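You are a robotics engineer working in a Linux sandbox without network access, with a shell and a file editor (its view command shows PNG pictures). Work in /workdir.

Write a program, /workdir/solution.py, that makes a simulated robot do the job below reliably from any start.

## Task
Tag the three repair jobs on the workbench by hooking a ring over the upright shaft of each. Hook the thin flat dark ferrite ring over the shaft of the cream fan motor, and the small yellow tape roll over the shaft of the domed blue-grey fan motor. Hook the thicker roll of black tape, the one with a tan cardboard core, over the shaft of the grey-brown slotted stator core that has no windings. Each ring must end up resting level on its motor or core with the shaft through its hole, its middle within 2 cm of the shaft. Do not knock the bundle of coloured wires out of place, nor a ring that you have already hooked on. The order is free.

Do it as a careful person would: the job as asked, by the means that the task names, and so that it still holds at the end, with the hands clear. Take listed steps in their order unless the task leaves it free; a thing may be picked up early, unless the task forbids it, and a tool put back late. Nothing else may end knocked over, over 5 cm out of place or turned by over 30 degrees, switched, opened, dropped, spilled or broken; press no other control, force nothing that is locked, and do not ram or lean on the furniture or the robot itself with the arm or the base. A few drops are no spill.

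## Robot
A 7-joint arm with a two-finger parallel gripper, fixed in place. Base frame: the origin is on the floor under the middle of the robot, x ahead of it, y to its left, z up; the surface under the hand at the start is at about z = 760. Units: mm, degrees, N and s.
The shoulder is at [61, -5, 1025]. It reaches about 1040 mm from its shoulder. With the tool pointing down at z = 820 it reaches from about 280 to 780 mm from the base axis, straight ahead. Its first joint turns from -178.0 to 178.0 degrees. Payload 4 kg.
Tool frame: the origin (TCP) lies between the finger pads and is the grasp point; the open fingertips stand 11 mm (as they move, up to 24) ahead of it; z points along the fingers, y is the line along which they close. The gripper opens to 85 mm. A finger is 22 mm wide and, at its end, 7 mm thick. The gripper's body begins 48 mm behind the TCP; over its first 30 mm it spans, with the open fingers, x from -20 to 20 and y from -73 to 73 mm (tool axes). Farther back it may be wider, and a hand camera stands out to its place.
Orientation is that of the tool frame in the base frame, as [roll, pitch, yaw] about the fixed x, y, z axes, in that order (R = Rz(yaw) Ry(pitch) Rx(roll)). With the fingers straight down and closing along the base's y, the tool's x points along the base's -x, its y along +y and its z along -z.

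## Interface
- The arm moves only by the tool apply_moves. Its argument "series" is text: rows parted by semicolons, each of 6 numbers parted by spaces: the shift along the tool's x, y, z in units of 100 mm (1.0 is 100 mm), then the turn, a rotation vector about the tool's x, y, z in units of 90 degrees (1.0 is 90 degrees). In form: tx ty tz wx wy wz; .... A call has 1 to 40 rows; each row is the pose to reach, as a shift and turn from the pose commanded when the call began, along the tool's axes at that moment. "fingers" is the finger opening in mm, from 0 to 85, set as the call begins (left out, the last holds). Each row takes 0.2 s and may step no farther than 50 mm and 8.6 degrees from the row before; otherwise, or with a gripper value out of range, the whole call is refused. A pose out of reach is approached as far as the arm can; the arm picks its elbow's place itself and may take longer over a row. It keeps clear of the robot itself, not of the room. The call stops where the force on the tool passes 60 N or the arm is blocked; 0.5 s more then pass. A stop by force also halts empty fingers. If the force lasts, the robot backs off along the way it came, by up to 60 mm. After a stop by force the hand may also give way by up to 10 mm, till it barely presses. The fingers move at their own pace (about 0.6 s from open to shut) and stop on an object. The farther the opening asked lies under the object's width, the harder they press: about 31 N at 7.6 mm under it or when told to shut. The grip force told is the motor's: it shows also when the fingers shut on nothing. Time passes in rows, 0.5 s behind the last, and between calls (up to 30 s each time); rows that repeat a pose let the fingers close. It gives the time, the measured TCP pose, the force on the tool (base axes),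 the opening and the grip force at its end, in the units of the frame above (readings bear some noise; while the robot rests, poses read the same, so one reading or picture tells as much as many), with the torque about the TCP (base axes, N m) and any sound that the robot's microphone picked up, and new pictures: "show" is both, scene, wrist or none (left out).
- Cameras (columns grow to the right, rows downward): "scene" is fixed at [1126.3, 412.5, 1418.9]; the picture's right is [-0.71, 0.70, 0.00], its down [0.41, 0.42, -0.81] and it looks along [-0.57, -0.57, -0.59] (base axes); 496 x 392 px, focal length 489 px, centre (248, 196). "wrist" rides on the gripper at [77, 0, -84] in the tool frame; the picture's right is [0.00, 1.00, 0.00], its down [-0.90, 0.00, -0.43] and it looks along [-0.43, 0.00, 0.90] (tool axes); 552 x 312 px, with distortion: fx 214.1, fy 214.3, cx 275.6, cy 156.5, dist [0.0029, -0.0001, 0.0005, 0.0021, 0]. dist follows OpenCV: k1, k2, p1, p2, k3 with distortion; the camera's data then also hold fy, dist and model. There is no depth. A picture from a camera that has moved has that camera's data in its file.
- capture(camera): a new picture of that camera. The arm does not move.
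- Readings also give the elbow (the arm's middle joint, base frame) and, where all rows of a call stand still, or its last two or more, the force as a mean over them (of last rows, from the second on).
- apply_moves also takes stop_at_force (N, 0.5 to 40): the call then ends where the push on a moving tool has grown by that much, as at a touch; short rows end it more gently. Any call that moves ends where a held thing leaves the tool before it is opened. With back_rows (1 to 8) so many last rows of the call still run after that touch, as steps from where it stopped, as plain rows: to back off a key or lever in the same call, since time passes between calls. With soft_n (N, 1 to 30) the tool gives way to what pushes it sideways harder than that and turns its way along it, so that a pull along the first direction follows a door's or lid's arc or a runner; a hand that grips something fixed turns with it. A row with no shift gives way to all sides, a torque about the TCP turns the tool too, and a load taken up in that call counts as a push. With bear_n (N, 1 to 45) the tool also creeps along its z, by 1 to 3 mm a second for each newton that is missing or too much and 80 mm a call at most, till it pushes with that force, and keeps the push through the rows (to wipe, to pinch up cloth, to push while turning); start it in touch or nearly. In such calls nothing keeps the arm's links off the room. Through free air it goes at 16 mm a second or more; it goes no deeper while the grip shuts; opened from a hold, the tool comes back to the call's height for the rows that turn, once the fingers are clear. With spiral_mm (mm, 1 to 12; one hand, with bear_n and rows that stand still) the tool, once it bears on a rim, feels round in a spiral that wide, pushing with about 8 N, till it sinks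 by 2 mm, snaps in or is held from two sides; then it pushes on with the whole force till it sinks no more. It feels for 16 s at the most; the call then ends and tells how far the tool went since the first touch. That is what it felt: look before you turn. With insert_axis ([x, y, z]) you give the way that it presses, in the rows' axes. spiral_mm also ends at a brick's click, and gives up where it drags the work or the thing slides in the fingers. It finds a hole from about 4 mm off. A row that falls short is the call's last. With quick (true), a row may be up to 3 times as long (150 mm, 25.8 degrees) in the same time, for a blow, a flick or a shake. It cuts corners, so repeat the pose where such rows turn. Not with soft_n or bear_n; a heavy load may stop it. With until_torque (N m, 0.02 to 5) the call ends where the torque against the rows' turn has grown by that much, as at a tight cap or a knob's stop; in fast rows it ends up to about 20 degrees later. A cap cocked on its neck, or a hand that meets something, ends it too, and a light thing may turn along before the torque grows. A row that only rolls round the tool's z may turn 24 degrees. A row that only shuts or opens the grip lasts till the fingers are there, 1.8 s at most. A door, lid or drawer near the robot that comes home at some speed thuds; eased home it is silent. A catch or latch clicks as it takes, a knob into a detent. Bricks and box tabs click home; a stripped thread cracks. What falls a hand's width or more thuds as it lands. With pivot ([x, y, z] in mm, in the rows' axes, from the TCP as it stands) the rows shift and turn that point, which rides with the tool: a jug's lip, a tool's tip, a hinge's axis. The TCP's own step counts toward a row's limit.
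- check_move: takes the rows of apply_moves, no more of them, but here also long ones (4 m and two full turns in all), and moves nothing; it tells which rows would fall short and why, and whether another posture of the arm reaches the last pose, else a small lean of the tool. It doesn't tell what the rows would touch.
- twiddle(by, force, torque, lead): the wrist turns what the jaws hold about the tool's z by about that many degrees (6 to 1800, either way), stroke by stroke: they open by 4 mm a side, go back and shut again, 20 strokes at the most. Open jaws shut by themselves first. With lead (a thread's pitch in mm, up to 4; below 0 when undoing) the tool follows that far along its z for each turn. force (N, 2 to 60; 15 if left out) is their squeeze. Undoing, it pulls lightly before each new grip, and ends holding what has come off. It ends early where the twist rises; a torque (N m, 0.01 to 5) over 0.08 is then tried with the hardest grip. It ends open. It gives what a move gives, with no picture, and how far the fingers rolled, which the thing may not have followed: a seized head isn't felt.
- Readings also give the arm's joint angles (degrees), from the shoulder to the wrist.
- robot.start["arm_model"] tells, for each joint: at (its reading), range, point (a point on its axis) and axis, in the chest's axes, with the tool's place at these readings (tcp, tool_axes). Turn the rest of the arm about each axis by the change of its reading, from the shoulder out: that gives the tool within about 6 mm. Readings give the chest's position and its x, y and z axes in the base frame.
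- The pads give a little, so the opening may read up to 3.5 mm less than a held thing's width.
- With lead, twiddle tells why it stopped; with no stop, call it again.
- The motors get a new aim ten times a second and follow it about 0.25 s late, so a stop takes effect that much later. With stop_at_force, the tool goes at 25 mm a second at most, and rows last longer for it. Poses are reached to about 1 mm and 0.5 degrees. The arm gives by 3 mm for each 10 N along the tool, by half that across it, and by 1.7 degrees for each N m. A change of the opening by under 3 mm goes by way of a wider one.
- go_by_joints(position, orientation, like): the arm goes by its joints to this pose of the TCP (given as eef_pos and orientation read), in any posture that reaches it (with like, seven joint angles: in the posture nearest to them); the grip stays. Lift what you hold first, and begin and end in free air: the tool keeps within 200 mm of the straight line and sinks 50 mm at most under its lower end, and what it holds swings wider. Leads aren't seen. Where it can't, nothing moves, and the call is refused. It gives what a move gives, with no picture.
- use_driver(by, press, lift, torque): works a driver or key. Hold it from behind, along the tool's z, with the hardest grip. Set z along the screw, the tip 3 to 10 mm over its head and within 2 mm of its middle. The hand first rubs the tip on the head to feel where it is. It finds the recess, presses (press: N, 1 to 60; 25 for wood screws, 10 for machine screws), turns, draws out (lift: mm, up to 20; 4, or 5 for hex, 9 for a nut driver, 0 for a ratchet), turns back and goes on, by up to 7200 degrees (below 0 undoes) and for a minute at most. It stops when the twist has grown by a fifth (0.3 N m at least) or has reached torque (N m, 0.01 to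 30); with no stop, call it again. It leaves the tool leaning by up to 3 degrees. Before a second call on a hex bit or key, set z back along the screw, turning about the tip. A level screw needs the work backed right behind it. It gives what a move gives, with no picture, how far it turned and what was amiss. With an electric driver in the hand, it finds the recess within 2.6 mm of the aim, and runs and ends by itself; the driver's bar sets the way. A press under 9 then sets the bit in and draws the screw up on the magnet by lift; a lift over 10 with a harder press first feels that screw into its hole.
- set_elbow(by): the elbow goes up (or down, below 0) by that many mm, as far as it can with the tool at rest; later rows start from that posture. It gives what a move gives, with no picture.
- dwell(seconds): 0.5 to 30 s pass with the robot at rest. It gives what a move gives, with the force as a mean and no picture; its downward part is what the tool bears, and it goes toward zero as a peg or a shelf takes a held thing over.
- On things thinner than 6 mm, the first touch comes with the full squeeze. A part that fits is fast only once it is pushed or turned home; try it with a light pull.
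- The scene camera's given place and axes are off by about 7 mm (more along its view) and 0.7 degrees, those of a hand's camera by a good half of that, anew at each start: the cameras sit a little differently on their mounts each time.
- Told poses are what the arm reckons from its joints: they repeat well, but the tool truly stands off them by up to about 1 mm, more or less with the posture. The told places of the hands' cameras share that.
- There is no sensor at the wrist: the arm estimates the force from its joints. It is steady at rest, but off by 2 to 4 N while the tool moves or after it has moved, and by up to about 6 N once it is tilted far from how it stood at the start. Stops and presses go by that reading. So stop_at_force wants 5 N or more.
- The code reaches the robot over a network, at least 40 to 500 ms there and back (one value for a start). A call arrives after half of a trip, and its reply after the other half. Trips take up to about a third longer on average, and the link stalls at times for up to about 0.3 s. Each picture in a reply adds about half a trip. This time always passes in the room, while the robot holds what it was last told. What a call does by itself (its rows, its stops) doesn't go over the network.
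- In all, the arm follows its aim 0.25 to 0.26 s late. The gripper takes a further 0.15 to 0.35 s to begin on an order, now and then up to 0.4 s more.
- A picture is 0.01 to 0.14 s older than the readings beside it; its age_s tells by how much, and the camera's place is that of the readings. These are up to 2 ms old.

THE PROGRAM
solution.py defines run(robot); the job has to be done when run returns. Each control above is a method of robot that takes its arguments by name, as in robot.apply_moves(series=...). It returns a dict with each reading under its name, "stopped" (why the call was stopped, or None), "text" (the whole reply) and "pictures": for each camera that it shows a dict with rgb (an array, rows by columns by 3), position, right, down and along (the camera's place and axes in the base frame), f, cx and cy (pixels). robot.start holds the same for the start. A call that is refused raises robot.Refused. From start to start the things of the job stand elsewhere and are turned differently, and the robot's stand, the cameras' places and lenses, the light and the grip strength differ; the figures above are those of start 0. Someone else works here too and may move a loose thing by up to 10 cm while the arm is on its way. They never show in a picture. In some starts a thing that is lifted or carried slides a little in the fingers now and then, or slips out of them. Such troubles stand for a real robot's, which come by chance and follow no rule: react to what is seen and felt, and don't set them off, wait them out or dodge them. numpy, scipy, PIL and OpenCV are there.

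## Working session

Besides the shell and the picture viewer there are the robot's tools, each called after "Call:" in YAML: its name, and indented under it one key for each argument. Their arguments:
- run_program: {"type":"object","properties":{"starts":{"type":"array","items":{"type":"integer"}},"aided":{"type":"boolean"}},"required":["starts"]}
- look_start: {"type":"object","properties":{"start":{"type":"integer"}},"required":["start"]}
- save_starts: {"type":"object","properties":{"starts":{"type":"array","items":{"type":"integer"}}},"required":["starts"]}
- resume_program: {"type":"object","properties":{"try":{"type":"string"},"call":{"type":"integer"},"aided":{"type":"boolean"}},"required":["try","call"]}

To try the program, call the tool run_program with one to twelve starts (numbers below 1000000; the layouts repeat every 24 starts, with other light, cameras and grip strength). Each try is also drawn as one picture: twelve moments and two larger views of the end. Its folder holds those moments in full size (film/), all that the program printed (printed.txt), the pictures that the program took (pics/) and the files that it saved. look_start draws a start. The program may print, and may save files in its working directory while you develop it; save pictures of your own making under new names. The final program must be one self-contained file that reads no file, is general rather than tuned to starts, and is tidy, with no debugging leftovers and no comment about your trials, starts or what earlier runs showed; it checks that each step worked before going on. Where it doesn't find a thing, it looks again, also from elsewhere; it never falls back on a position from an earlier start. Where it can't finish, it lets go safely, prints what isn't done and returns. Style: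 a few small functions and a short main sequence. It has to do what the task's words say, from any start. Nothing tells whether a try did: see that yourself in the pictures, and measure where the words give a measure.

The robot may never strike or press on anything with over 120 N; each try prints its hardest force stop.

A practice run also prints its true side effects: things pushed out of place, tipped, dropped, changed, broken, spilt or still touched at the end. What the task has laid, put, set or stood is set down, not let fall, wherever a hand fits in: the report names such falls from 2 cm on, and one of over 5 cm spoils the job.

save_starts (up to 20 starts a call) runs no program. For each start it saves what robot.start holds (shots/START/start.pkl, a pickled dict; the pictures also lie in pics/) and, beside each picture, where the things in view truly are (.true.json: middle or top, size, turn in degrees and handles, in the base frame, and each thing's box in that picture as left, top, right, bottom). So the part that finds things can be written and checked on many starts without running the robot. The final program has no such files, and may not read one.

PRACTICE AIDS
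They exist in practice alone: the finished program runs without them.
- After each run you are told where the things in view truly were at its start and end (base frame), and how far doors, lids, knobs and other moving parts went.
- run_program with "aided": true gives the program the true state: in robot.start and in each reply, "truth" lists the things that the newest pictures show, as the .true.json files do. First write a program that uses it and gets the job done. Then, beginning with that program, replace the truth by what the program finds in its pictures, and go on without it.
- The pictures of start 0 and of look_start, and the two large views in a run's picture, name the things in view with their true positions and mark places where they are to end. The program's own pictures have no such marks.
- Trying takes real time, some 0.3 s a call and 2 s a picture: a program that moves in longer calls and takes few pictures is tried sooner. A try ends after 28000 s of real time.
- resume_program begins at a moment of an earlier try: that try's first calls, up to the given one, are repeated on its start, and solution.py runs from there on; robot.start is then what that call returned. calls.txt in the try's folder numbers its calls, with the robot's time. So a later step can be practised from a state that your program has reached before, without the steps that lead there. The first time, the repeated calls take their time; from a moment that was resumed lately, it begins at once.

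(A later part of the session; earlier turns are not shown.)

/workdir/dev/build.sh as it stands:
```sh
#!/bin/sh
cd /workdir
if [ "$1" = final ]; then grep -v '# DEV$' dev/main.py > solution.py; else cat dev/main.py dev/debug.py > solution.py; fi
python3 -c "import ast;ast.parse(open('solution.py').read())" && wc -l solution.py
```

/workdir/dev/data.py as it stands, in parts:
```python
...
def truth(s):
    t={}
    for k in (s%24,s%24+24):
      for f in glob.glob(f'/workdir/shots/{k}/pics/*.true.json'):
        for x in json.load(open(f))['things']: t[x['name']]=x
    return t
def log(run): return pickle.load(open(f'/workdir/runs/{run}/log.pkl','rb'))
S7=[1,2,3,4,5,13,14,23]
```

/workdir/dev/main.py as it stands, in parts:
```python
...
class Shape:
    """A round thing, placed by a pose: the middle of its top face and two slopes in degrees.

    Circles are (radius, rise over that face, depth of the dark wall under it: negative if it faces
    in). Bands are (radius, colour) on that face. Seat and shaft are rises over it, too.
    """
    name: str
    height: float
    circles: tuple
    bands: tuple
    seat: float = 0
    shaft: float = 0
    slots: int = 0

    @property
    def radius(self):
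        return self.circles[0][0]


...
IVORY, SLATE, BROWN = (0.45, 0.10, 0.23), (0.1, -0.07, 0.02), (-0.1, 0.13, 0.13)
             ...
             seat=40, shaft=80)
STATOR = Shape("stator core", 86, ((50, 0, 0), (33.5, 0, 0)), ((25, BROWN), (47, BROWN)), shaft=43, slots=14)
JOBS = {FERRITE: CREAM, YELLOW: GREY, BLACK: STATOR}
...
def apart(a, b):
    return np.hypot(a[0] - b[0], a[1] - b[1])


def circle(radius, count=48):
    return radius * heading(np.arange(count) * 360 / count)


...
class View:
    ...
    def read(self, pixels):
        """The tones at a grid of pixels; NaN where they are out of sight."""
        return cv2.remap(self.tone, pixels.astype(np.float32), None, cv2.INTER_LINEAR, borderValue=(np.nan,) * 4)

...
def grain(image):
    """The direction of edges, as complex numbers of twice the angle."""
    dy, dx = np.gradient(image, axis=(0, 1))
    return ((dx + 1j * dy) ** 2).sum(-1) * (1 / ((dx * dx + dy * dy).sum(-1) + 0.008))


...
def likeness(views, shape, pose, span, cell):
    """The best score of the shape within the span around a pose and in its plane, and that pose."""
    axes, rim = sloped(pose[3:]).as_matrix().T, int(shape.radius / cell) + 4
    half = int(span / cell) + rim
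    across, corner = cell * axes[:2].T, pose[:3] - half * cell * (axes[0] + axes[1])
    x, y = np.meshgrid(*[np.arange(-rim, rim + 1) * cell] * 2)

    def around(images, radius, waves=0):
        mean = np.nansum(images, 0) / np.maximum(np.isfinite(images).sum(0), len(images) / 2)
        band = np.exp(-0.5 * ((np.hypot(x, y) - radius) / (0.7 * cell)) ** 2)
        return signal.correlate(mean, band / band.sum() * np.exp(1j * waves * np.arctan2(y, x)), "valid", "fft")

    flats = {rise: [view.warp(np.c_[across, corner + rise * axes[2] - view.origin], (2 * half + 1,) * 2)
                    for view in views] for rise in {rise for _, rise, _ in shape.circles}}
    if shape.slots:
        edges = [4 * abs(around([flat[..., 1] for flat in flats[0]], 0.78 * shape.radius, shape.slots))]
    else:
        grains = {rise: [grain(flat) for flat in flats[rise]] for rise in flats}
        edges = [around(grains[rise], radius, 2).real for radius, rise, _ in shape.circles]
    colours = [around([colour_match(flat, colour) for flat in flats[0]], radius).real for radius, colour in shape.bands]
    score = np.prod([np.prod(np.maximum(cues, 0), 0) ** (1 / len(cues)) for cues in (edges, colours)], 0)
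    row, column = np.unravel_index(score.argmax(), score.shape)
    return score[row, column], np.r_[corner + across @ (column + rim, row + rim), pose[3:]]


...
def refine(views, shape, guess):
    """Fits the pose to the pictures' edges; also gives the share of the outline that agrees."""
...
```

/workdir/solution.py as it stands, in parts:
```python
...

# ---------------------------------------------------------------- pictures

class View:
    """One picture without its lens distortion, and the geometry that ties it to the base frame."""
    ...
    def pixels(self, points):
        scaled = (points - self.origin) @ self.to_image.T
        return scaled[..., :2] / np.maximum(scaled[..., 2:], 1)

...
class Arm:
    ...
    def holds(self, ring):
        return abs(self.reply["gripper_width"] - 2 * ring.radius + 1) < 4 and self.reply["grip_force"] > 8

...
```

Call:
run_program:
  starts: [0,23]

```text
start 0: the program ran to its end; ended at 757 s after 316 calls; force stops 0; side effects: none; picture: runs/008_start0/film.png
truly, at the start (base frame, mm): ferrite ring middle [805.0, 40.0, 767.0], turned 90.0 degrees; cream fan motor middle [828.0, -247.0, 809.0], turned 90.0 degrees; yellow tape roll middle [910.0, -14.0, 788.0], turned 90.0 degrees; grey fan motor middle [802.0, -81.0, 809.0], turned 90.0 degrees; insulating tape middle [650.0, -87.0, 773.0], turned 18.0 degrees; bare stator core middle [640.0, 100.0, 830.0], turned 90.0 degrees; lead wire bundle middle [848.0, -162.0, 816.0], turned 18.0 degrees; grey motor cover middle [653.0, -245.0, 778.0], turned 90.0 degrees
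truly, at the end (base frame, mm): ferrite ring middle [828.0, -247.0, 869.0], turned 134.0 degrees; cream fan motor middle [828.0, -247.0, 809.0], turned 90.0 degrees; yellow tape roll middle [801.0, -77.0, 871.0], turned 14.0 degrees; grey fan motor middle [802.0, -81.0, 809.0], turned 90.0 degrees; insulating tape middle [638.0, 100.0, 857.0], turned 32.0 degrees; bare stator core middle [640.0, 100.0, 830.0], turned 90.0 degrees; lead wire bundle middle [849.0, -162.0, 816.0], turned 19.0 degrees; wooden stator holder middle [640.0, 100.0, 788.0], turned 90.0 degrees; grey motor shaft middle [810.0, -96.0, 870.0], turned to 0.3 degrees (shut 0.0, open 360.0); green plastic lid middle [765.0, 180.0, 771.0], turned 90.0 degrees; club hammer middle [892.0, 71.0, 778.0], turned -34.0 degrees; blue screw tray middle [555.0, 285.0, 771.0], turned 90.0 degrees; wooden stator holder middle [680.0, 285.0, 785.0], turned 90.0 degrees; cardboard sheet middle [711.0, -177.0, 762.0], turned 90.0 degrees; test board switch middle [571.0, 395.0, 816.0], turned to -0.0 degrees (shut 0.0, open 44.0); grey motor cover middle [653.0, -245.0, 778.0], turned 90.0 degrees
truly, parts that move: grey motor shaft turns from 0 (shut) to 360 (open) degrees: 0.1 at the start, 0.1 to 0.4 on the way, 0.3 at the end; cream motor shaft turns from 0 (shut) to 360 (open) degrees: -0 at the start, -0.5 to -0 on the way, -0.5 at the end; green long-nose pliers handle turns from 2 (shut) to -22 (open) degrees: -0 at the start, -0 to -0 on the way, -0 at the end; paper press lever turns from 0 (shut) to 31 (open) degrees: -0 at the start, -0 to -0 on the way, -0 at the end; red wire stripper handle turns from 10 (shut) to -14 (open) degrees: 0 at the start, 0 to 0 on the way, 0 at the end; test board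 switch turns from 0 (shut) to 44 (open) degrees: -0 at the start, -0 to -0 on the way, -0 at the end
ferrite ring: the cream fan motor has moved
ferrite ring: the cream fan motor has moved
ferrite ring: the cream fan motor has moved
ferrite ring: the cream fan motor has moved
black tape roll: the stator core could not be measured

start 23: the program ran to its end; ended at 1627 s after 637 calls; force stops 0; side effects: none; picture: runs/008_start23/film.png
truly, at the start (base frame, mm): ferrite ring middle [755.0, 341.0, 767.0], turned 90.0 degrees; cream fan motor middle [778.0, 53.0, 809.0], turned 90.0 degrees; yellow tape roll middle [860.0, 286.0, 788.0], turned 90.0 degrees; grey fan motor middle [752.0, 219.0, 809.0], turned 90.0 degrees; insulating tape middle [595.0, 205.0, 773.0], turned 45.0 degrees; bare stator core middle [590.0, 400.0, 830.0], turned 90.0 degrees; lead wire bundle middle [798.0, 138.0, 816.0], turned 18.0 degrees; wooden stator holder middle [590.0, 400.0, 788.0], turned 90.0 degrees; blue screw tray middle [505.0, 585.0, 771.0], turned 90.0 degrees
truly, at the end (base frame, mm): ferrite ring middle [778.0, 53.0, 869.0], turned 104.0 degrees; cream fan motor middle [778.0, 53.0, 809.0], turned 90.0 degrees; yellow tape roll middle [751.0, 223.0, 871.0], turned 17.0 degrees; grey fan motor middle [752.0, 219.0, 809.0], turned 90.0 degrees; insulating tape middle [595.0, 205.0, 773.0], turned 45.0 degrees; bare stator core middle [590.0, 400.0, 830.0], turned 90.0 degrees; lead wire bundle middle [799.0, 138.0, 816.0], turned 18.0 degrees; wooden stator holder middle [590.0, 400.0, 788.0], turned 90.0 degrees; grey motor shaft middle [760.0, 204.0, 870.0], turned to -1.3 degrees (shut 0.0, open 360.0); green plastic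 lid middle [715.0, 480.0, 771.0], turned 90.0 degrees; club hammer middle [841.0, 372.0, 778.0], turned -34.0 degrees; cardboard sheet middle [661.0, 123.0, 762.0], turned 90.0 degrees; wooden stator holder middle [630.0, 585.0, 785.0], turned 90.0 degrees; blue screw tray middle [505.0, 585.0, 771.0], turned 90.0 degrees; cream motor shaft middle [778.0, 53.0, 868.0], turned to -0.2 degrees (shut 0.0, open 360.0); grey motor cover middle [600.0, 52.0, 778.0], turned 94.0 degrees
truly, parts that move: grey motor shaft turns from 0 (shut) to 360 (open) degrees: 0.1 at the start, -1.3 to 0.2 on the way, -1.3 at the end; cream motor shaft turns from 0 (shut) to 360 (open) degrees: -0 at the start, -0.2 to -0 on the way, -0.2 at the end; green long-nose pliers handle turns from 2 (shut) to -22 (open) degrees: -0 at the start, -1.6 to -0 on the way, -1.6 at the end; paper press lever turns from 0 (shut) to 31 (open) degrees: -0 at the start, -0 to -0 on the way, -0 at the end; red wire stripper handle turns from 10 (shut) to -14 (open) degrees: 0 at the start, 0 to 0 on the way, 0 at the end; test board switch turns from 0 (shut) to 44 (open) degrees: -0 at the start, -0 to -0 on the way, -0 at the end
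ferrite ring: the ferrite ring has moved
ferrite ring: the ferrite ring has moved
ferrite ring: stopped in row 9: the held thing left the tool; the commanded pose is now the measured one
ferrite ring: the fingers met something over the ferrite ring
black tape roll: the stator core could not be measured
black tape roll: the stator core could not be measured
black tape roll: the stator core could not be measured
black tape roll: the stator core could not be measured
black tape roll: the stator core could not be measured
black tape roll: the stator core could not be measured
black tape roll: the stator core could not be measured
black tape roll: the stator core could not be measured
black tape roll: the stator core could not be measured
black tape roll: the stator core could not be measured
black tape roll: the stator core could not be measured
black tape roll: the stator core could not be measured
Not done: the black tape roll is not on the stator core.
```

```bash
cd /workdir; cat > dev/n.sh <<'E'
#!/bin/sh
# compact notes
sed -E 's/stopped in row ([0-9]+): the force on the tool.*/FORCE\1/; s/ None$//; s/ +/ /g; s/\[ /[/g; s/ \]/]/g; s/ (fan motor|tape roll|ring|core)//' $1/notes.txt
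E
sh dev/n.sh runs/008_start0 | cut -c1-170 | grep -v "placings" | awk 'NR<48 || NR>112' 
```

```text
#8 mount [1.19 1.8 4.22 -0.31 0.2 0.14]
#8 find ferrite 0.57 0.93 [806. 40.24 771.22 -0.07 0.72]
#8 find yellow 0.64 0.99 [910.82 -14.61 802.95 1.29 -0.5]
#8 find black 0.67 1. [650.77 -86.83 781.98 0.3 -0.6]
#8 find cream 0.3 0.74 [828.47 -247.08 815.41 -0. -0.]
#8 find blue-grey 0.52 0.83 [802.66 -81.05 815.55 0. -0.]
#8 find stator 0.61 0.76 [640.76 100.22 847.87 0. -0.]
#11 find cream 0.42 0.8 [828.63 -247.05 814.79 0. -0.]
#11 find ferrite 0.01 0.35 [830.53 -237.31 867.03 -4.61 1.5]
#16 find cream 0.42 0.79 [828.64 -247.04 814.95 0.01 -0.]
#16 beside 0. 0.
#21 find ferrite 0.54 0.94 [805.88 40.45 772.33 -2.44 4.53]
#21 grip 4.29 -61.9 25. [9.1 -17.82]
#21 drag -inf [0. 0.]
#22 at [798.5 39.1 955.] [-179.6 -24.8 -62.3] F [0.6 0.8 0.7] w 73.2 0.1
#23 find ferrite 0.59 0.96 [805.62 40. 772.47 -1.58 -1.37]
#24 at [805.5 40.2 790.1] [179.9 -25.1 -61.6] F [1.2 0.9 1.4] w 73.2 0.2
#25 at [805.2 40.5 781.7] [-179.9 -25.1 -62.1] F [-1.1 1.1 2.5] w 73.2 0.
#27 at [804.9 42. 784.9] [180. -25.1 -62.1] F [0.2 0.5 0.8] w 62.4 30.4
#30 find ferrite 0.42 0.89 [828.94 -247.64 914.12 2.33 1.55]
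#30 find cream 0.12 0.58 [828.27 -246.94 815.54 0. 0.]
#34 at [805.4 42.1 784.7] [180. -25.1 -62.2] F [1.6 -1.2 3.] w 62.4 30.5
#35 at [804.9 42.2 781.5] [180. -25.1 -61.8] F [3.3 -0.6 -0.6] w 73.7 0.3
#39 find cream 0.43 0.81 [828.49 -247.1 814.91 0.01 -0.]
#39 find ferrite 0.02 0.45 [830.15 -244.4 876.28 -9.95 6.22]
#44 find cream 0.42 0.78 [828.63 -247.06 815.03 0.02 -0.]
#44 beside 0. 0.
#49 find ferrite 0.53 0.94 [807.05 41.26 772.08 -2.26 3.44]
#49 grip 4.41 -66.84 25. [9.1 -17.82]
#49 drag 2.58 [3.16 45.]
#50 at [787.1 37.3 955.2] [179.7 -25. -66.5] F [0.4 -0.8 0.] w 73.2 0.1
#51 find ferrite 0.59 0.95 [806.87 40.98 773.04 -2.06 -1.28]
#52 at [806.1 41.5 790.6] [179.9 -24.7 -66.8] F [1.4 -0.5 -0.9] w 73.2 0.
#53 at [807.3 41.7 781.7] [-179.9 -25.2 -66.9] F [0.7 -0.6 5.] w 73.7 0.2
#55 at [806.3 43. 784.9] [-179.9 -25.2 -66.9] F [2.5 0.2 4.1] w 62.9 30.4
#58 find ferrite 0.43 0.8 [829.07 -246.9 915.86 1.32 0.75]
#58 find cream 0.12 0.57 [828.2 -246.8 815.36 0. 0.]
#62 at [806.3 43.3 789.5] [-180. -25.3 -67.1] F [1.4 1. 3.3] w 62.1 30.9 FORCE17
#63 at [805.7 42.7 789.5] [-180. -25.3 -67.1] F [1.2 0.5 0.5] w 73.7 0.1
#67 find cream 0.43 0.79 [828.64 -247.18 815.01 0.02 -0.]
#67 find ferrite 0.01 0.51 [830.61 -244.06 876.7 -12.19 8.78]
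#72 find cream 0.42 0.79 [828.58 -247.03 815.09 0.03 -0.]
#72 beside 0. 0.
#77 find ferrite 0.52 0.94 [808.1 40.15 772.52 -0.2 4.68]
#77 grip 7.41 -66.93 25. [9.1 -17.82]
#78 at [786.7 36.8 954.3] [-179.9 -24.9 -67.1] F [2.4 -0.2 -0.9] w 73.2 0.
#79 find ferrite 0.59 0.92 [807.64 40.25 772.37 -2.03 -1.13]
#196 beside 0. 0.
#201 find black 0.73 1. [650.53 -87.12 782.16 -0.43 -2.21]
#201 grip 9.6 -8.39 15. [9.6 9.77]
#202 at [653.4 -87.4 955.2] [179.9 -15.2 -8.3] F [-0.3 0.1 -0.9] w 72.4 0.1
#203 find black 0.67 0.97 [650.65 -87.05 782.22 0.24 -0.03]
#204 at [652.8 -87.7 797.] [-179.8 -15. -8.5] F [2.2 1.5 2.2] w 72.4 0.
#205 at [653.8 -87.2 787.8] [-179.8 -15.1 -8.5] F [-0.8 1.5 1.4] w 72.4 0.1
#207 at [652.9 -87.6 791.8] [179.8 -14.8 -8.3] F [0.3 1.5 -0.1] w 62.1 30.7
#210 find black 0.44 0.94 [640.02 100.13 922.01 0.09 -0.02]
#210 find stator 0.26 0.49 [640.38 99.91 846.86 0. -0.]
#212 at [641.6 100.5 877.] [-179.9 -14.9 9.8] F [0.6 -0.3 2.3] w 61.6 30.4 FORCE24
#212 left 8.06 [-4.35 0. 8.97]
#213 at [641.6 100.4 877.] [-179.9 -14.9 9.8] F [0. -1.3 1.1] w 72.4 0.1
#217 find stator 0.12 0.65 [640.55 100.15 848.23 0. -0.]
#217 find stator 0.13 0.22 [597.63 79.71 851.7 0. 0.]
#224 find stator 0.21 0.66 [640.41 100.15 847.54 0. 0.]
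#227 find stator 0.12 0.68 [640.61 100.07 847.96 0. 0.]
#227 find stator 0.13 0.2 [596.86 80.52 848. 0. -0.]
#234 find stator 0.21 0.66 [640.58 100.01 847.9 0. -0.]
#237 find stator 0.12 0.67 [640.52 99.82 847.98 -0. 0.]
#237 find black 0.57 0.97 [639.15 100. 867.01 0.16 -0.01]
#240 find cream 0.32 0.71 [828.46 -247.2 814.82 0.06 -0.]
#240 find ferrite 0.66 0.87 [828.74 -247.21 871.78 -0.32 -0.03]
#243 find blue-grey 0.5 0.82 [802.22 -81. 815.6 -0.01 0.]
#243 find yellow 0.59 0.96 [801.26 -76.58 885.98 -2.47 -1.17]
#246 find stator 0.11 0.67 [640.57 99.92 848.17 -0. 0.]
#246 find stator 0.13 0.24 [597.74 79.23 850.99 -0. -0.]
#253 find stator 0.21 0.66 [640.64 99.91 848.13 0. -0.]
#256 find stator 0.12 0.69 [640.56 99.87 848.03 0. -0.]
#256 find stator 0.14 0.21 [597.58 79.73 851.41 0. -0.]
#263 find stator 0.21 0.66 [640.65 99.97 848.02 -0. -0.]
#266 find stator 0.12 0.67 [640.43 99.96 848.19 -0. -0.]
#266 find stator 0.14 0.23 [598.38 80.15 846.81 -0. 0.]
#273 find stator 0.21 0.65 [640.5 100.12 847.82 0. -0.]
#276 find stator 0.11 0.68 [640.6 99.86 847.9 0. -0.]
#276 find stator 0.14 0.21 [597.08 80.12 847.12 0. 0.]
#283 find stator 0.21 0.66 [640.52 100.15 847.73 -0. -0.]
#286 find stator 0.12 0.67 [640.49 100.02 848.06 -0. -0.]
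#286 find black 0.57 0.96 [639.08 100.11 867.15 0.31 0.34]
#289 find cream 0.31 0.73 [828.35 -247.1 814.75 0.06 -0.]
#289 find ferrite 0.66 0.9 [828.62 -247.22 871.56 0.29 0.41]
#292 find blue-grey 0.5 0.83 [802.24 -80.98 815.61 -0.01 0.]
#292 find yellow 0.58 0.97 [801.21 -76.59 886.39 -1.98 -0.12]
#295 find stator 0.12 0.66 [640.55 99.98 848.04 -0. -0.]
#295 find stator 0.13 0.22 [597.25 80.05 846.66 0. -0.]
#302 find stator 0.21 0.66 [640.62 100.11 847.81 0. -0.]
#305 find stator 0.12 0.66 [640.43 99.82 847.98 -0. -0.]
#305 find stator 0.14 0.23 [597.67 79.97 853.48 0. -0.]
#312 find stator 0.22 0.68 [640.32 100.16 847.78 -0. -0.]
#315 find stator 0.12 0.67 [640.45 99.99 848.08 -0. -0.]
#315 find black 0.56 0.96 [639.06 100.14 867.43 -0.29 0.83]
#316 cpu 68.72
```

```bash
cd /workdir; sh dev/n.sh runs/008_start23 | cut -c1-170 | head -120
```

```text
#8 mount [-0.31 -1.22 13.17 -0.43 -0.12 0.14]
#8 find ferrite 0.52 0.85 [754.37 340.94 770. 0.19 1.41]
#8 find yellow 0.7 0.79 [859.07 286.5 801.19 2.17 -2.85]
#8 find black 0.69 0.9 [595.01 205.71 781.49 -1.1 -0.1]
#8 find cream 0.31 0.66 [777.72 54.25 814.99 -0.01 -0.]
#8 find blue-grey 0.53 0.79 [751.38 219.78 814.7 0. -0.01]
#8 find stator 0.88 0.67 [589.45 399.13 848.97 -0. 0.]
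#11 find cream 0.41 0.71 [777.9 53.79 814.77 -0.01 -0.01]
#11 find ferrite 0.02 0.3 [781.98 62.87 866.06 -7.33 6.42]
#16 find cream 0.41 0.71 [777.81 53.7 814.84 -0. -0.01]
#16 beside 0. 0.
#16 placings [[10. 9.35 4.28] [15. 9.6 4.28] [20. 9.35 4.28] [25. 9.1 4.28] [30. 8.85 4.28] [35. 8.6 4.28] [40. 8.35 4.28]]
#21 find ferrite 0.58 0.84 [755.05 340.75 770.31 -1.28 4.79]
#21 grip 0.85 86.12 25. [9.1 4.28]
#21 drag 6.54 [-3.88 45.]
#22 at [747.9 341.5 955.5] [179.8 -30. -3.4] F [-2.6 -0.3 -1.1] w 0. 36.2
#23 find ferrite 0.01 0.24 [760.7 330.38 781.43 1.32 0.22]
#27 find cream 0.41 0.71 [777.8 53.51 814.59 0. -0.01]
#27 find ferrite 0.02 0.35 [781.66 57.1 871.35 -5.05 3.68]
#32 find cream 0.41 0.71 [777.71 53.73 814.84 0.01 -0.01]
#32 beside 0. 0.
#32 placings [[10. 9.35 4.28] [15. 9.6 4.28] [20. 9.35 4.28] [25. 9.1 4.28] [30. 8.85 4.28] [35. 8.6 4.28] [40. 8.35 4.28]]
#37 find ferrite 0.58 0.88 [755.19 340.57 770.82 -1.15 5.93]
#37 grip 1.75 81.1 20. [9.35 4.28]
#37 drag 6.65 [-3.9 45.]
#38 at [748.6 342.1 955.8] [-179.8 -30.2 -4.1] F [-2.2 -1. -0.9] w 0. 23.3
#39 find ferrite 0.01 0.19 [765.89 327.73 768.66 -1.02 -2.5]
#43 find cream 0.41 0.69 [777.81 53.67 814.8 0.01 -0.01]
#43 find ferrite 0.02 0.31 [781.9 61.89 865.68 -3.65 7.74]
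#48 find cream 0.4 0.67 [777.68 53.67 814.71 0.02 -0.01]
#48 beside 0. 0.
#48 placings [[10. 9.35 4.28] [15. 9.6 4.28] [20. 9.35 4.28] [25. 9.1 4.28] [30. 8.85 4.28] [35. 8.6 4.28] [40. 8.35 4.28]]
#53 find ferrite 0.57 0.85 [755.14 340.73 771.08 -1.68 6.23]
#53 grip 4.9 81.11 20. [9.35 4.28]
#53 drag 6.53 [-3.89 45.]
#54 at [728.9 332.9 955.1] [179.8 -19.8 81.] F [-0.7 -0.7 -0.3] w 73.3 0.1
#55 find ferrite 0.6 0.87 [755.22 341.13 771.96 1.41 -0.29]
#56 at [755.7 342.5 788.1] [179.9 -19.7 81.5] F [-0.8 -0.4 -0.2] w 73.3 0.
#57 at [755.4 342.7 782.1] [-179.9 -20.1 80.9] F [-2. 0.2 3.4] w 73.3 1.
#59 at [756.4 340.4 785.3] [-179.9 -20.2 80.8] F [0.7 0.4 2.3] w 62. 44.9
#61 at [756.4 169.8 949.4] [-180. -20.4 36.3] F [-0.7 -0.7 -0.7] w 51.2 0.1 stopped in row 9: the held thing left the tool; the commanded pose is now the measured one
#62 at [756.8 170.2 949.3] [-180. -20.6 36.8] F [-2. 0.1 -0.5] w 73.3 0.
#65 find cream 0.41 0.7 [777.8 53.71 814.87 0.02 -0.01]
#65 find ferrite 0.02 0.28 [774.8 62.7 864.97 0.84 3.38]
#70 find cream 0.41 0.71 [777.83 53.78 814.84 0.03 -0.01]
#70 beside 0. 0.
#70 placings [[10. 9.35 4.28] [15. 9.6 4.28] [20. 9.35 4.28] [25. 9.1 4.28] [30. 8.85 4.28] [35. 8.6 4.28] [40. 8.35 4.28]]
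#75 find ferrite 0.08 0.25 [750.19 188.57 934.8 0.46 -2.9]
#75 find ferrite 0.35 0.81 [632.76 147.75 784.67 -31.93 9.64]
#80 find ferrite 0.35 0.86 [633.01 147.75 783.08 -30.74 9.85]
#80 grip 6.95 -10.54 20. [9.35 4.28]
#81 at [635.1 151.7 954.8] [147.4 -13. -1.] F [-1.9 -0.7 0.4] w 73.3 0.
#82 find ferrite 0.42 0.84 [631.66 145.89 783. -24.95 12.41]
#83 at [635. 151.8 801.9] [147.3 -13.3 -0.9] F [-2.7 -0.4 1.6] w 73.3 0.1 FORCE14
#84 at [635.3 151.4 796.8] [147.6 -13.4 -0.9] F [-2.1 -0.8 1.] w 73.6 0.1 FORCE9
#88 find cream 0.41 0.7 [777.66 53.73 814.93 0.03 -0.01]
#88 find ferrite 0.02 0.29 [775.81 62.3 865.29 3.02 8.4]
#93 find cream 0.4 0.72 [777.85 53.53 814.69 0.04 -0.01]
#93 beside 0. 0.
#93 placings [[10. 9.35 4.26] [15. 9.6 4.26] [20. 9.35 4.26] [25. 9.1 4.26] [30. 8.85 4.26] [35. 8.6 4.26] [40. 8.35 4.26]]
#98 find ferrite 0.35 0.85 [633.8 146.35 782.72 -30.87 9.63]
#98 grip 3.77 -10.69 15. [9.6 4.26]
#99 at [637.6 150.1 955.5] [147.3 -9.1 -3.7] F [-1.8 0.3 0.4] w 73.3 0.
#100 find ferrite 0.46 0.81 [631.73 144.65 783.35 -25.72 12.31]
#101 at [636.7 149.6 800.8] [147.8 -9.3 -3.7] F [-0.1 1. 5.2] w 73.9 1.2
#102 at [635.7 149.2 791.6] [148.1 -9.4 -3.6] F [-1.8 -0.9 3.4] w 73.9 0.1 FORCE10
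#104 at [636.2 151.9 799.] [148.4 -9.6 -3.6] F [-2.8 -0.4 8.4] w 62.7 44.7
#107 find ferrite 0.5 0.64 [777.87 53.78 915.41 -1.3 4.13]
#107 find cream 0.16 0.5 [777.72 53.74 815.58 0. -0.]
#109 at [779.5 53.7 887.9] [-179.6 -15.2 3.8] F [-1. 0.1 0.4] w 62.4 44.1 FORCE20
#109 left 7.31 [-6.28 0.42 16.85]
#110 at [779.4 53.8 887.9] [179.9 -15.4 3.9] F [-0.9 0.7 -0.2] w 73.6 0.1
#114 find cream 0.31 0.61 [777.93 53.63 814.9 0.04 -0.01]
#114 find ferrite 0.67 0.83 [778.28 53.54 869.92 -1.36 0.25]
#117 find blue-grey 0.54 0.76 [751.68 219.5 814.3 0. -0.01]
#117 find yellow 0.02 0.28 [755.48 221.75 879.2 -1.6 0.01]
#122 find blue-grey 0.53 0.72 [751.59 219.56 814.58 -0. -0.02]
#122 beside 1876. [-4.14 19.21]
#122 placings [[10. -1.35 18.05] [15. 0.47 -41.95] [20. 1.36 -46.95] [25. 2.09 -51.95] [30. 2.57 -51.95] [35. 4.85 -56.95] [40. 5.35 -56.95]]
#127 find yellow 0.68 0.78 [859.87 284.31 803.01 3.98 -0.69]
#127 grip 6.39 19.57 35. [4.85 -56.95]
#128 at [854. 282.5 955.7] [179.9 -34.9 19.7] F [-2.2 -0.9 0.] w 53.1 0.
#129 find yellow 0.64 0.81 [860.42 284.79 803.67 -6.31 -0.58]
#130 at [854.2 282.4 822.9] [179.9 -34.8 19.6] F [-1.6 -1.4 -0.6] w 53.1 0.
#131 at [854.2 282.7 813.5] [180. -35.3 19.6] F [-2.2 -1.2 0.1] w 53.1 0.
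#133 at [853.6 282.1 815.6] [180. -35.3 19.6] F [-2.5 -0.7 -0.5] w 43.2 44.5
#136 find yellow 0.27 0.88 [749.71 225.41 935.49 1.3 -3.08]
#136 find blue-grey 0.13 0.7 [750.76 219.24 813.55 0. -0.]
#138 at [746.9 232.1 914.] [180. -35. -56.7] F [-2.7 -0.7 1.6] w 43.2 44.5 FORCE16
#138 left 23.63 [-1.89 0.44 15.52]
#139 find yellow 0.28 0.89 [750.25 224.63 936.86 0.2 -2.61]
#139 find blue-grey 0.13 0.69 [751.04 220.09 814.03 0. -0.]
#141 at [747. 229.3 902.] [179.5 -35.3 -56.5] F [-3. -2.2 2.1] w 43.2 45.1 FORCE20
#141 left 12.09 [-1.69 0.45 15.1]
#142 at [747. 231.5 902.5] [-179.9 -35.3 -56.8] F [-1.9 -0.3 0.9] w 53.1 0.1
#146 find blue-grey 0.49 0.71 [751.69 219.58 814.34 -0. -0.02]
#146 find yellow 0.59 0.88 [750.56 223.44 885.29 -1.89 3.34]
#149 find stator 0.12 0.64 [589.7 400.19 846.44 -0. 0.]
#149 find black 0.03 0.27 [571.97 421.26 858.37 -0.22 -2.17]
#154 find stator 0.12 0.28 [592.23 401.19 841.83 -0. 0.]
#154 find stator 0.11 0.28 [592.18 401.21 841.9 0. -0.]
#161 find stator 0.89 0.63 [589.34 399.25 848.46 0. 0.01]
#166 find stator 0.11 0.62 [589.79 400.09 846.57 0. 0.01]
#166 find stator 0.11 0.61 [589.79 400.09 846.56 0. 0.]
#173 find stator 0.91 0.66 [589.52 398.83 848.96 0. 0.01]
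#178 find stator 0.11 0.63 [589.67 400.12 846.36 0. 0.01]
#178 find stator 0.11 0.62 [589.68 400.12 846.36 0. -0.]
#185 find stator 0.91 0.66 [589.45 398.83 848.6 0.01 0.01]
#190 find stator 0.11 0.62 [589.77 400.02 846.48 0.01 0.01]
#190 find stator 0.11 0.62 [589.77 400. 846.49 0. -0.]
#197 find stator 0.9 0.66 [589.34 398.86 848.7 0. 0.01]
#200 find stator 0.11 0.28 [592.41 401.16 840.94 0. 0.01]
#200 find stator 0.11 0.28 [592.5 400.99 840.52 -0. -0.]
#207 find stator 0.89 0.64 [589.56 398.76 849.1 0. 0.01]
#210 find stator 0.11 0.63 [589.67 399.96 846.42 0. 0.01]
#210 find stator 0.11 0.63 [589.65 399.96 846.42 0. 0.]
#217 find stator 0.91 0.63 [589.39 398.84 848.47 0. 0.01]
#220 find stator 0.11 0.29 [592.33 401.42 840.9 0. 0.01]
#220 find stator 0.11 0.28 [592.31 401.49 841. -0. 0.]
#227 find stator 0.91 0.65 [589.37 398.9 848.44 0. 0.01]
```

```bash
cd /workdir; cat > dev/lg.py <<'E'
import sys,pickle; sys.path.insert(0,'/workdir/dev'); sys.path.insert(0,'/workdir')
from solution import *; import solution as S
np.set_printoptions(suppress=True,precision=2,linewidth=200)
class Log:
    def __init__(s,run):
        s.d=pickle.load(open(f'/workdir/runs/{run}/log.pkl','rb')); s.c=[None]+[c[2] for c in s.d['calls']]
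        s.m=np.array([n for n in s.d['notes'] if ' mount ' in n][0].split('[')[1].strip(']').split(),float)
    def v(s,k): return View(s.c[k]['pictures']['wrist'],s.c[k]['gripper_width'],s.m)
    def vs(s,k,n): return [s.v(i) for i in range(k-n+1,k+1)]
    def crop(s,k,p,h=60,f=3):
        v=s.v(k); x,y=v.pixels(np.array(p[:3],float)); im=cv2.getRectSubPix(v.rgb[:,:,::-1].copy(),(2*h,2*h),(x,y)); im=cv2.resize(im,None,fx=f,fy=f,interpolation=cv2.INTER_CUBIC)
        return cv2.putText(im,str(k),(3,14),0,.5,(0,255,255))
def sheet(ims,cols,name='/workdir/v/a.png'):
    ims=ims+[0*ims[0]]*(-len(ims)%cols); cv2.imwrite(name,np.vstack([np.hstack(ims[i:i+cols]) for i in range(0,len(ims),cols)]))
E
python3 - <<'E'
import sys; sys.path.insert(0,'dev')
from lg import *
L=Log('008_start23'); M=Log('008_start0')
ims=[L.crop(k,[590,400,848]) for k in (150,151,153)]+[M.crop(215,[640,100,848])]
ims+=[L.crop(k,[752,219,865]) for k in (17,123,126,118)]
ims+=[L.crop(k,[752,219,865],40,4.5) for k in (4,5,146)]+[L.crop(80,[633,147,780])]
sheet(ims,4)
E
```

```text
(no output)
```

View /workdir/v/a.png

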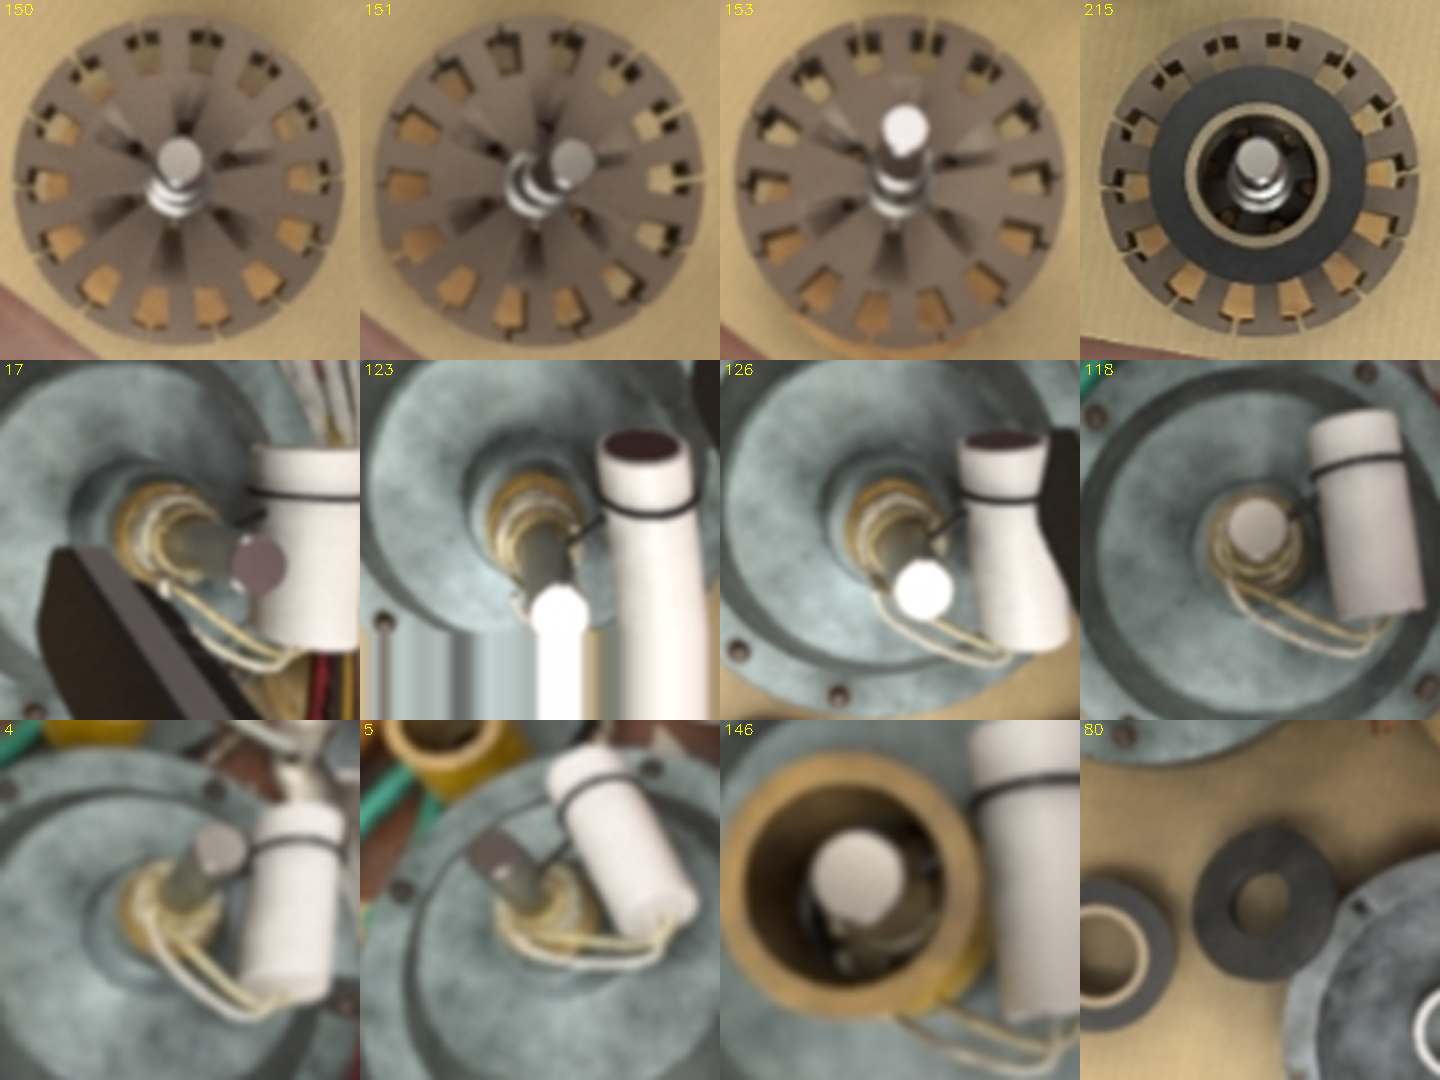

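```bash
cd /workdir; python3 - <<'E'
s=open('dev/main.py').read()
a=s.index('    if shape.slots:\n'); b=s.index('    colours = [around')
s=s[:a]+'''    grains = {rise: [grain(flat) for flat in flats[rise]] for rise in flats}
    edges = [around(grains[rise], radius, 2).real for radius, rise, _ in shape.circles]
    if shape.slots:
        edges.append(-around(grains[0], shape.slots, 2).real)
'''+s[b:]
s=s.replace("slots: int = 0","slots: float = 0")
s=s.replace('STATOR = Shape("stator core", 86, ((50, 0, 0), (33.5, 0, 0)), ((25, BROWN), (47, BROWN)), shaft=43, slots=14)','STATOR = Shape("stator core", 86, ((50, 0, 0), (33.5, 0, 0)), ((25, BROWN), (47, BROWN)), shaft=43, slots=39)')
open('dev/main.py','w').write(s)
E
sh dev/build.sh; cat > dev/t9.py <<'E'
import sys; sys.path.insert(0,'dev')
from lg import *; from data import *
L=Log('008_start23'); M=Log('008_start0')
def two(V,sh,p,span,cell=2.):
    a,q=likeness(V,sh,np.r_[p[:2],762+sh.height,0,0],20,cell); o=0
    for d in circle(span/2+40,4): 
        s2,q2=likeness(V,sh,np.r_[p[:2]+d[:2]*1.0,762+sh.height,0,0],span/2,cell); o=max(o,s2)
    return '%.2f/%.2f e%.1f'%(a,o,apart(q,p))
for sh in (STATOR,Shape("s",86,((50,0,0),),STATOR.bands,shaft=43,slots=39),Shape("s",86,((50,0,0),),((27,BROWN),(47.5,BROWN)),shaft=43,slots=38)):
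    print([two(V,sh,np.array(p),300) for V,p in ((L.vs(154,5),(590,400)),(L.vs(149,3),(590,400)),(L.vs(8,7),(590,400)),(M.vs(217,3),(640,100)),(M.vs(8,7),(640,100)),(M.vs(224,7),(640,100)))])
    print([two([View(pickle.load(open(f'shots/{s}/start.pkl','rb'))['pictures']['scene'])],sh,np.array(truth(s)['bare stator core']['centre']),600,3.) for s in (0,1,4,6,12,14,19,23)])
E
python3 dev/t9.py; sh dev/n.sh runs/008_start0 | cut -c1-170 | grep -E "left|grip|plac|besi" | tail -14
```

```text
721 solution.py
['0.11/0.02 e0.0', '0.11/0.02 e0.0', '0.18/0.02 e2.0', '0.07/0.01 e0.0', '0.14/0.02 e0.0', '0.09/0.01 e0.0']
['0.04/0.05 e25.5', '0.05/0.05 e15.0', '0.14/0.06 e18.2', '0.18/0.04 e21.2', '0.00/0.05 e25.5', '0.03/0.03 e21.6', '0.21/0.03 e6.7', '0.03/0.03 e12.7']
['0.30/0.03 e0.0', '0.31/0.03 e0.0', '0.49/0.02 e0.0', '0.04/0.04 e0.0', '0.29/0.02 e0.0', '0.11/0.02 e2.8']
['0.31/0.07 e8.5', '0.42/0.08 e6.7', '0.35/0.07 e16.2', '0.37/0.09 e21.2', '0.32/0.06 e3.0', '0.50/0.05 e18.0', '0.44/0.06 e6.7', '0.47/0.06 e12.0']
['0.34/0.03 e0.0', '0.35/0.03 e0.0', '0.47/0.03 e0.0', '0.00/0.04 e28.3', '0.29/0.02 e0.0', '0.11/0.02 e2.8']
['0.30/0.07 e8.5', '0.41/0.09 e6.7', '0.33/0.07 e16.2', '0.33/0.09 e21.2', '0.31/0.06 e3.0', '0.48/0.06 e18.0', '0.41/0.06 e6.7', '0.45/0.06 e12.0']
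#100 placings [[10. -inf 82.18] [15. -inf 82.18] [20. -inf 82.18] [25. 9.1 -17.82] [30. 8.85 -17.82] [35. 8.6 -17.82] [40. 8.35 -17.82]]
#105 grip 7.11 -66.95 25. [9.1 -17.82]
#128 beside 0. 0.
#128 placings [[10. -inf 82.18] [15. -inf 82.18] [20. -inf 82.18] [25. 9.1 -17.82] [30. 8.85 -17.82] [35. 8.6 -17.82] [40. 8.35 -17.82]]
#133 grip 2.25 -66.91 25. [9.1 -17.82]
#144 left 9.82 [-4.88 -0.05 15.42]
#157 beside 1450. [-7.56 20.19]
#157 placings [[10. -inf 94.16] [15. 4.81 -50.84] [20. 7.7 -60.84] [25. 7.9 -65.84] [30. 7.77 -65.84] [35. 7.65 -65.84] [40. 7.52 -65.84]]
#162 grip 8.23 9.01 25. [7.9 -65.84]
#173 left 9.57 [-4. -0.42 14.07]
#196 beside 0. 0.
#196 placings [[10. 9.35 9.77] [15. 9.6 9.77] [20. 9.35 9.77] [25. 9.1 9.77] [30. 8.85 9.77] [35. 8.6 9.77] [40. 8.35 9.77]]
#201 grip 9.6 -8.39 15. [9.6 9.77]
#212 left 8.06 [-4.35 0. 8.97]
```

```bash
cd /workdir; sed -i 's/edges.append(-around(grains\[0\], shape.slots, 2).real)/edges.append(around(np.abs(grains[0]), shape.slots).real ** 2)/' dev/main.py; sh dev/build.sh
python3 - <<'E'
s=open('dev/t9.py').read()
a=s.index('for sh in ('); b=s.index(':\n    print([two(V')
s=s[:a]+'for sh in [Shape("s",86,((50,0,0),),b,shaft=43,slots=r) for b,r in ((STATOR.bands,41),(((33,BROWN),(47.5,BROWN)),41),(((33,BROWN),(47.5,BROWN)),43))]'+s[b:]
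s+='''    print([refine(V,sh,np.array([*p,848.,0,0])+[1,1,-1,0,0]) for V,p in ((L.vs(154,5),(590,400)),(M.vs(217,3),(640,100)),(M.vs(8,7),(640,100)),(M.vs(210,1),(640,100)))])\n'''
open('dev/t9.py','w').write(s)
E
python3 dev/t9.py | sed 's/np.float64//g; s/array//g'
```

```text
721 solution.py
['0.43/0.07 e0.0', '0.43/0.07 e0.0', '0.52/0.08 e0.0', '0.28/0.06 e0.0', '0.29/0.06 e2.0', '0.15/0.04 e0.0']
['0.37/0.16 e8.5', '0.52/0.23 e6.7', '0.47/0.19 e16.2', '0.44/0.25 e19.2', '0.38/0.18 e3.0', '0.60/0.12 e18.0', '0.52/0.13 e6.7', '0.56/0.12 e12.0']
[((0.8431228637695313), ([589.68, 400.04, 846.61,   0.  ,   0.  ])), ((0.8863170941670736), ([640.49, 100.11, 848.1 ,   0.  ,  -0.  ])), ((0.8998166450164603), ([640.75, 100.27, 847.91,   0.  ,  -0.  ])), ((0.7103962781952649), ([640.71, 100.11, 844.81,   0.  ,  -0.  ]))]
['0.39/0.07 e0.0', '0.40/0.07 e0.0', '0.50/0.08 e0.0', '0.32/0.06 e0.0', '0.28/0.07 e2.0', '0.21/0.04 e0.0']
['0.35/0.17 e8.5', '0.52/0.26 e6.7', '0.45/0.18 e16.2', '0.44/0.30 e19.2', '0.34/0.17 e3.0', '0.56/0.11 e18.0', '0.49/0.13 e6.7', '0.53/0.12 e12.0']
[((0.8431228637695313), ([589.68, 400.04, 846.61,   0.  ,   0.  ])), ((0.8863170941670736), ([640.49, 100.11, 848.1 ,   0.  ,  -0.  ])), ((0.8998166450164603), ([640.75, 100.27, 847.91,   0.  ,  -0.  ])), ((0.7103962781952649), ([640.71, 100.11, 844.81,   0.  ,  -0.  ]))]
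['0.42/0.07 e0.0', '0.42/0.07 e0.0', '0.49/0.08 e0.0', '0.34/0.06 e0.0', '0.28/0.07 e2.0', '0.21/0.04 e0.0']
['0.35/0.17 e8.5', '0.50/0.28 e6.7', '0.44/0.18 e16.2', '0.44/0.31 e21.2', '0.33/0.16 e3.0', '0.56/0.13 e18.0', '0.49/0.13 e6.7', '0.52/0.12 e12.0']
[((0.8431228637695313), ([589.68, 400.04, 846.61,   0.  ,   0.  ])), ((0.8863170941670736), ([640.49, 100.11, 848.1 ,   0.  ,  -0.  ])), ((0.8998166450164603), ([640.75, 100.27, 847.91,   0.  ,  -0.  ])), ((0.7103962781952649), ([640.71, 100.11, 844.81,   0.  ,  -0.  ]))]
```

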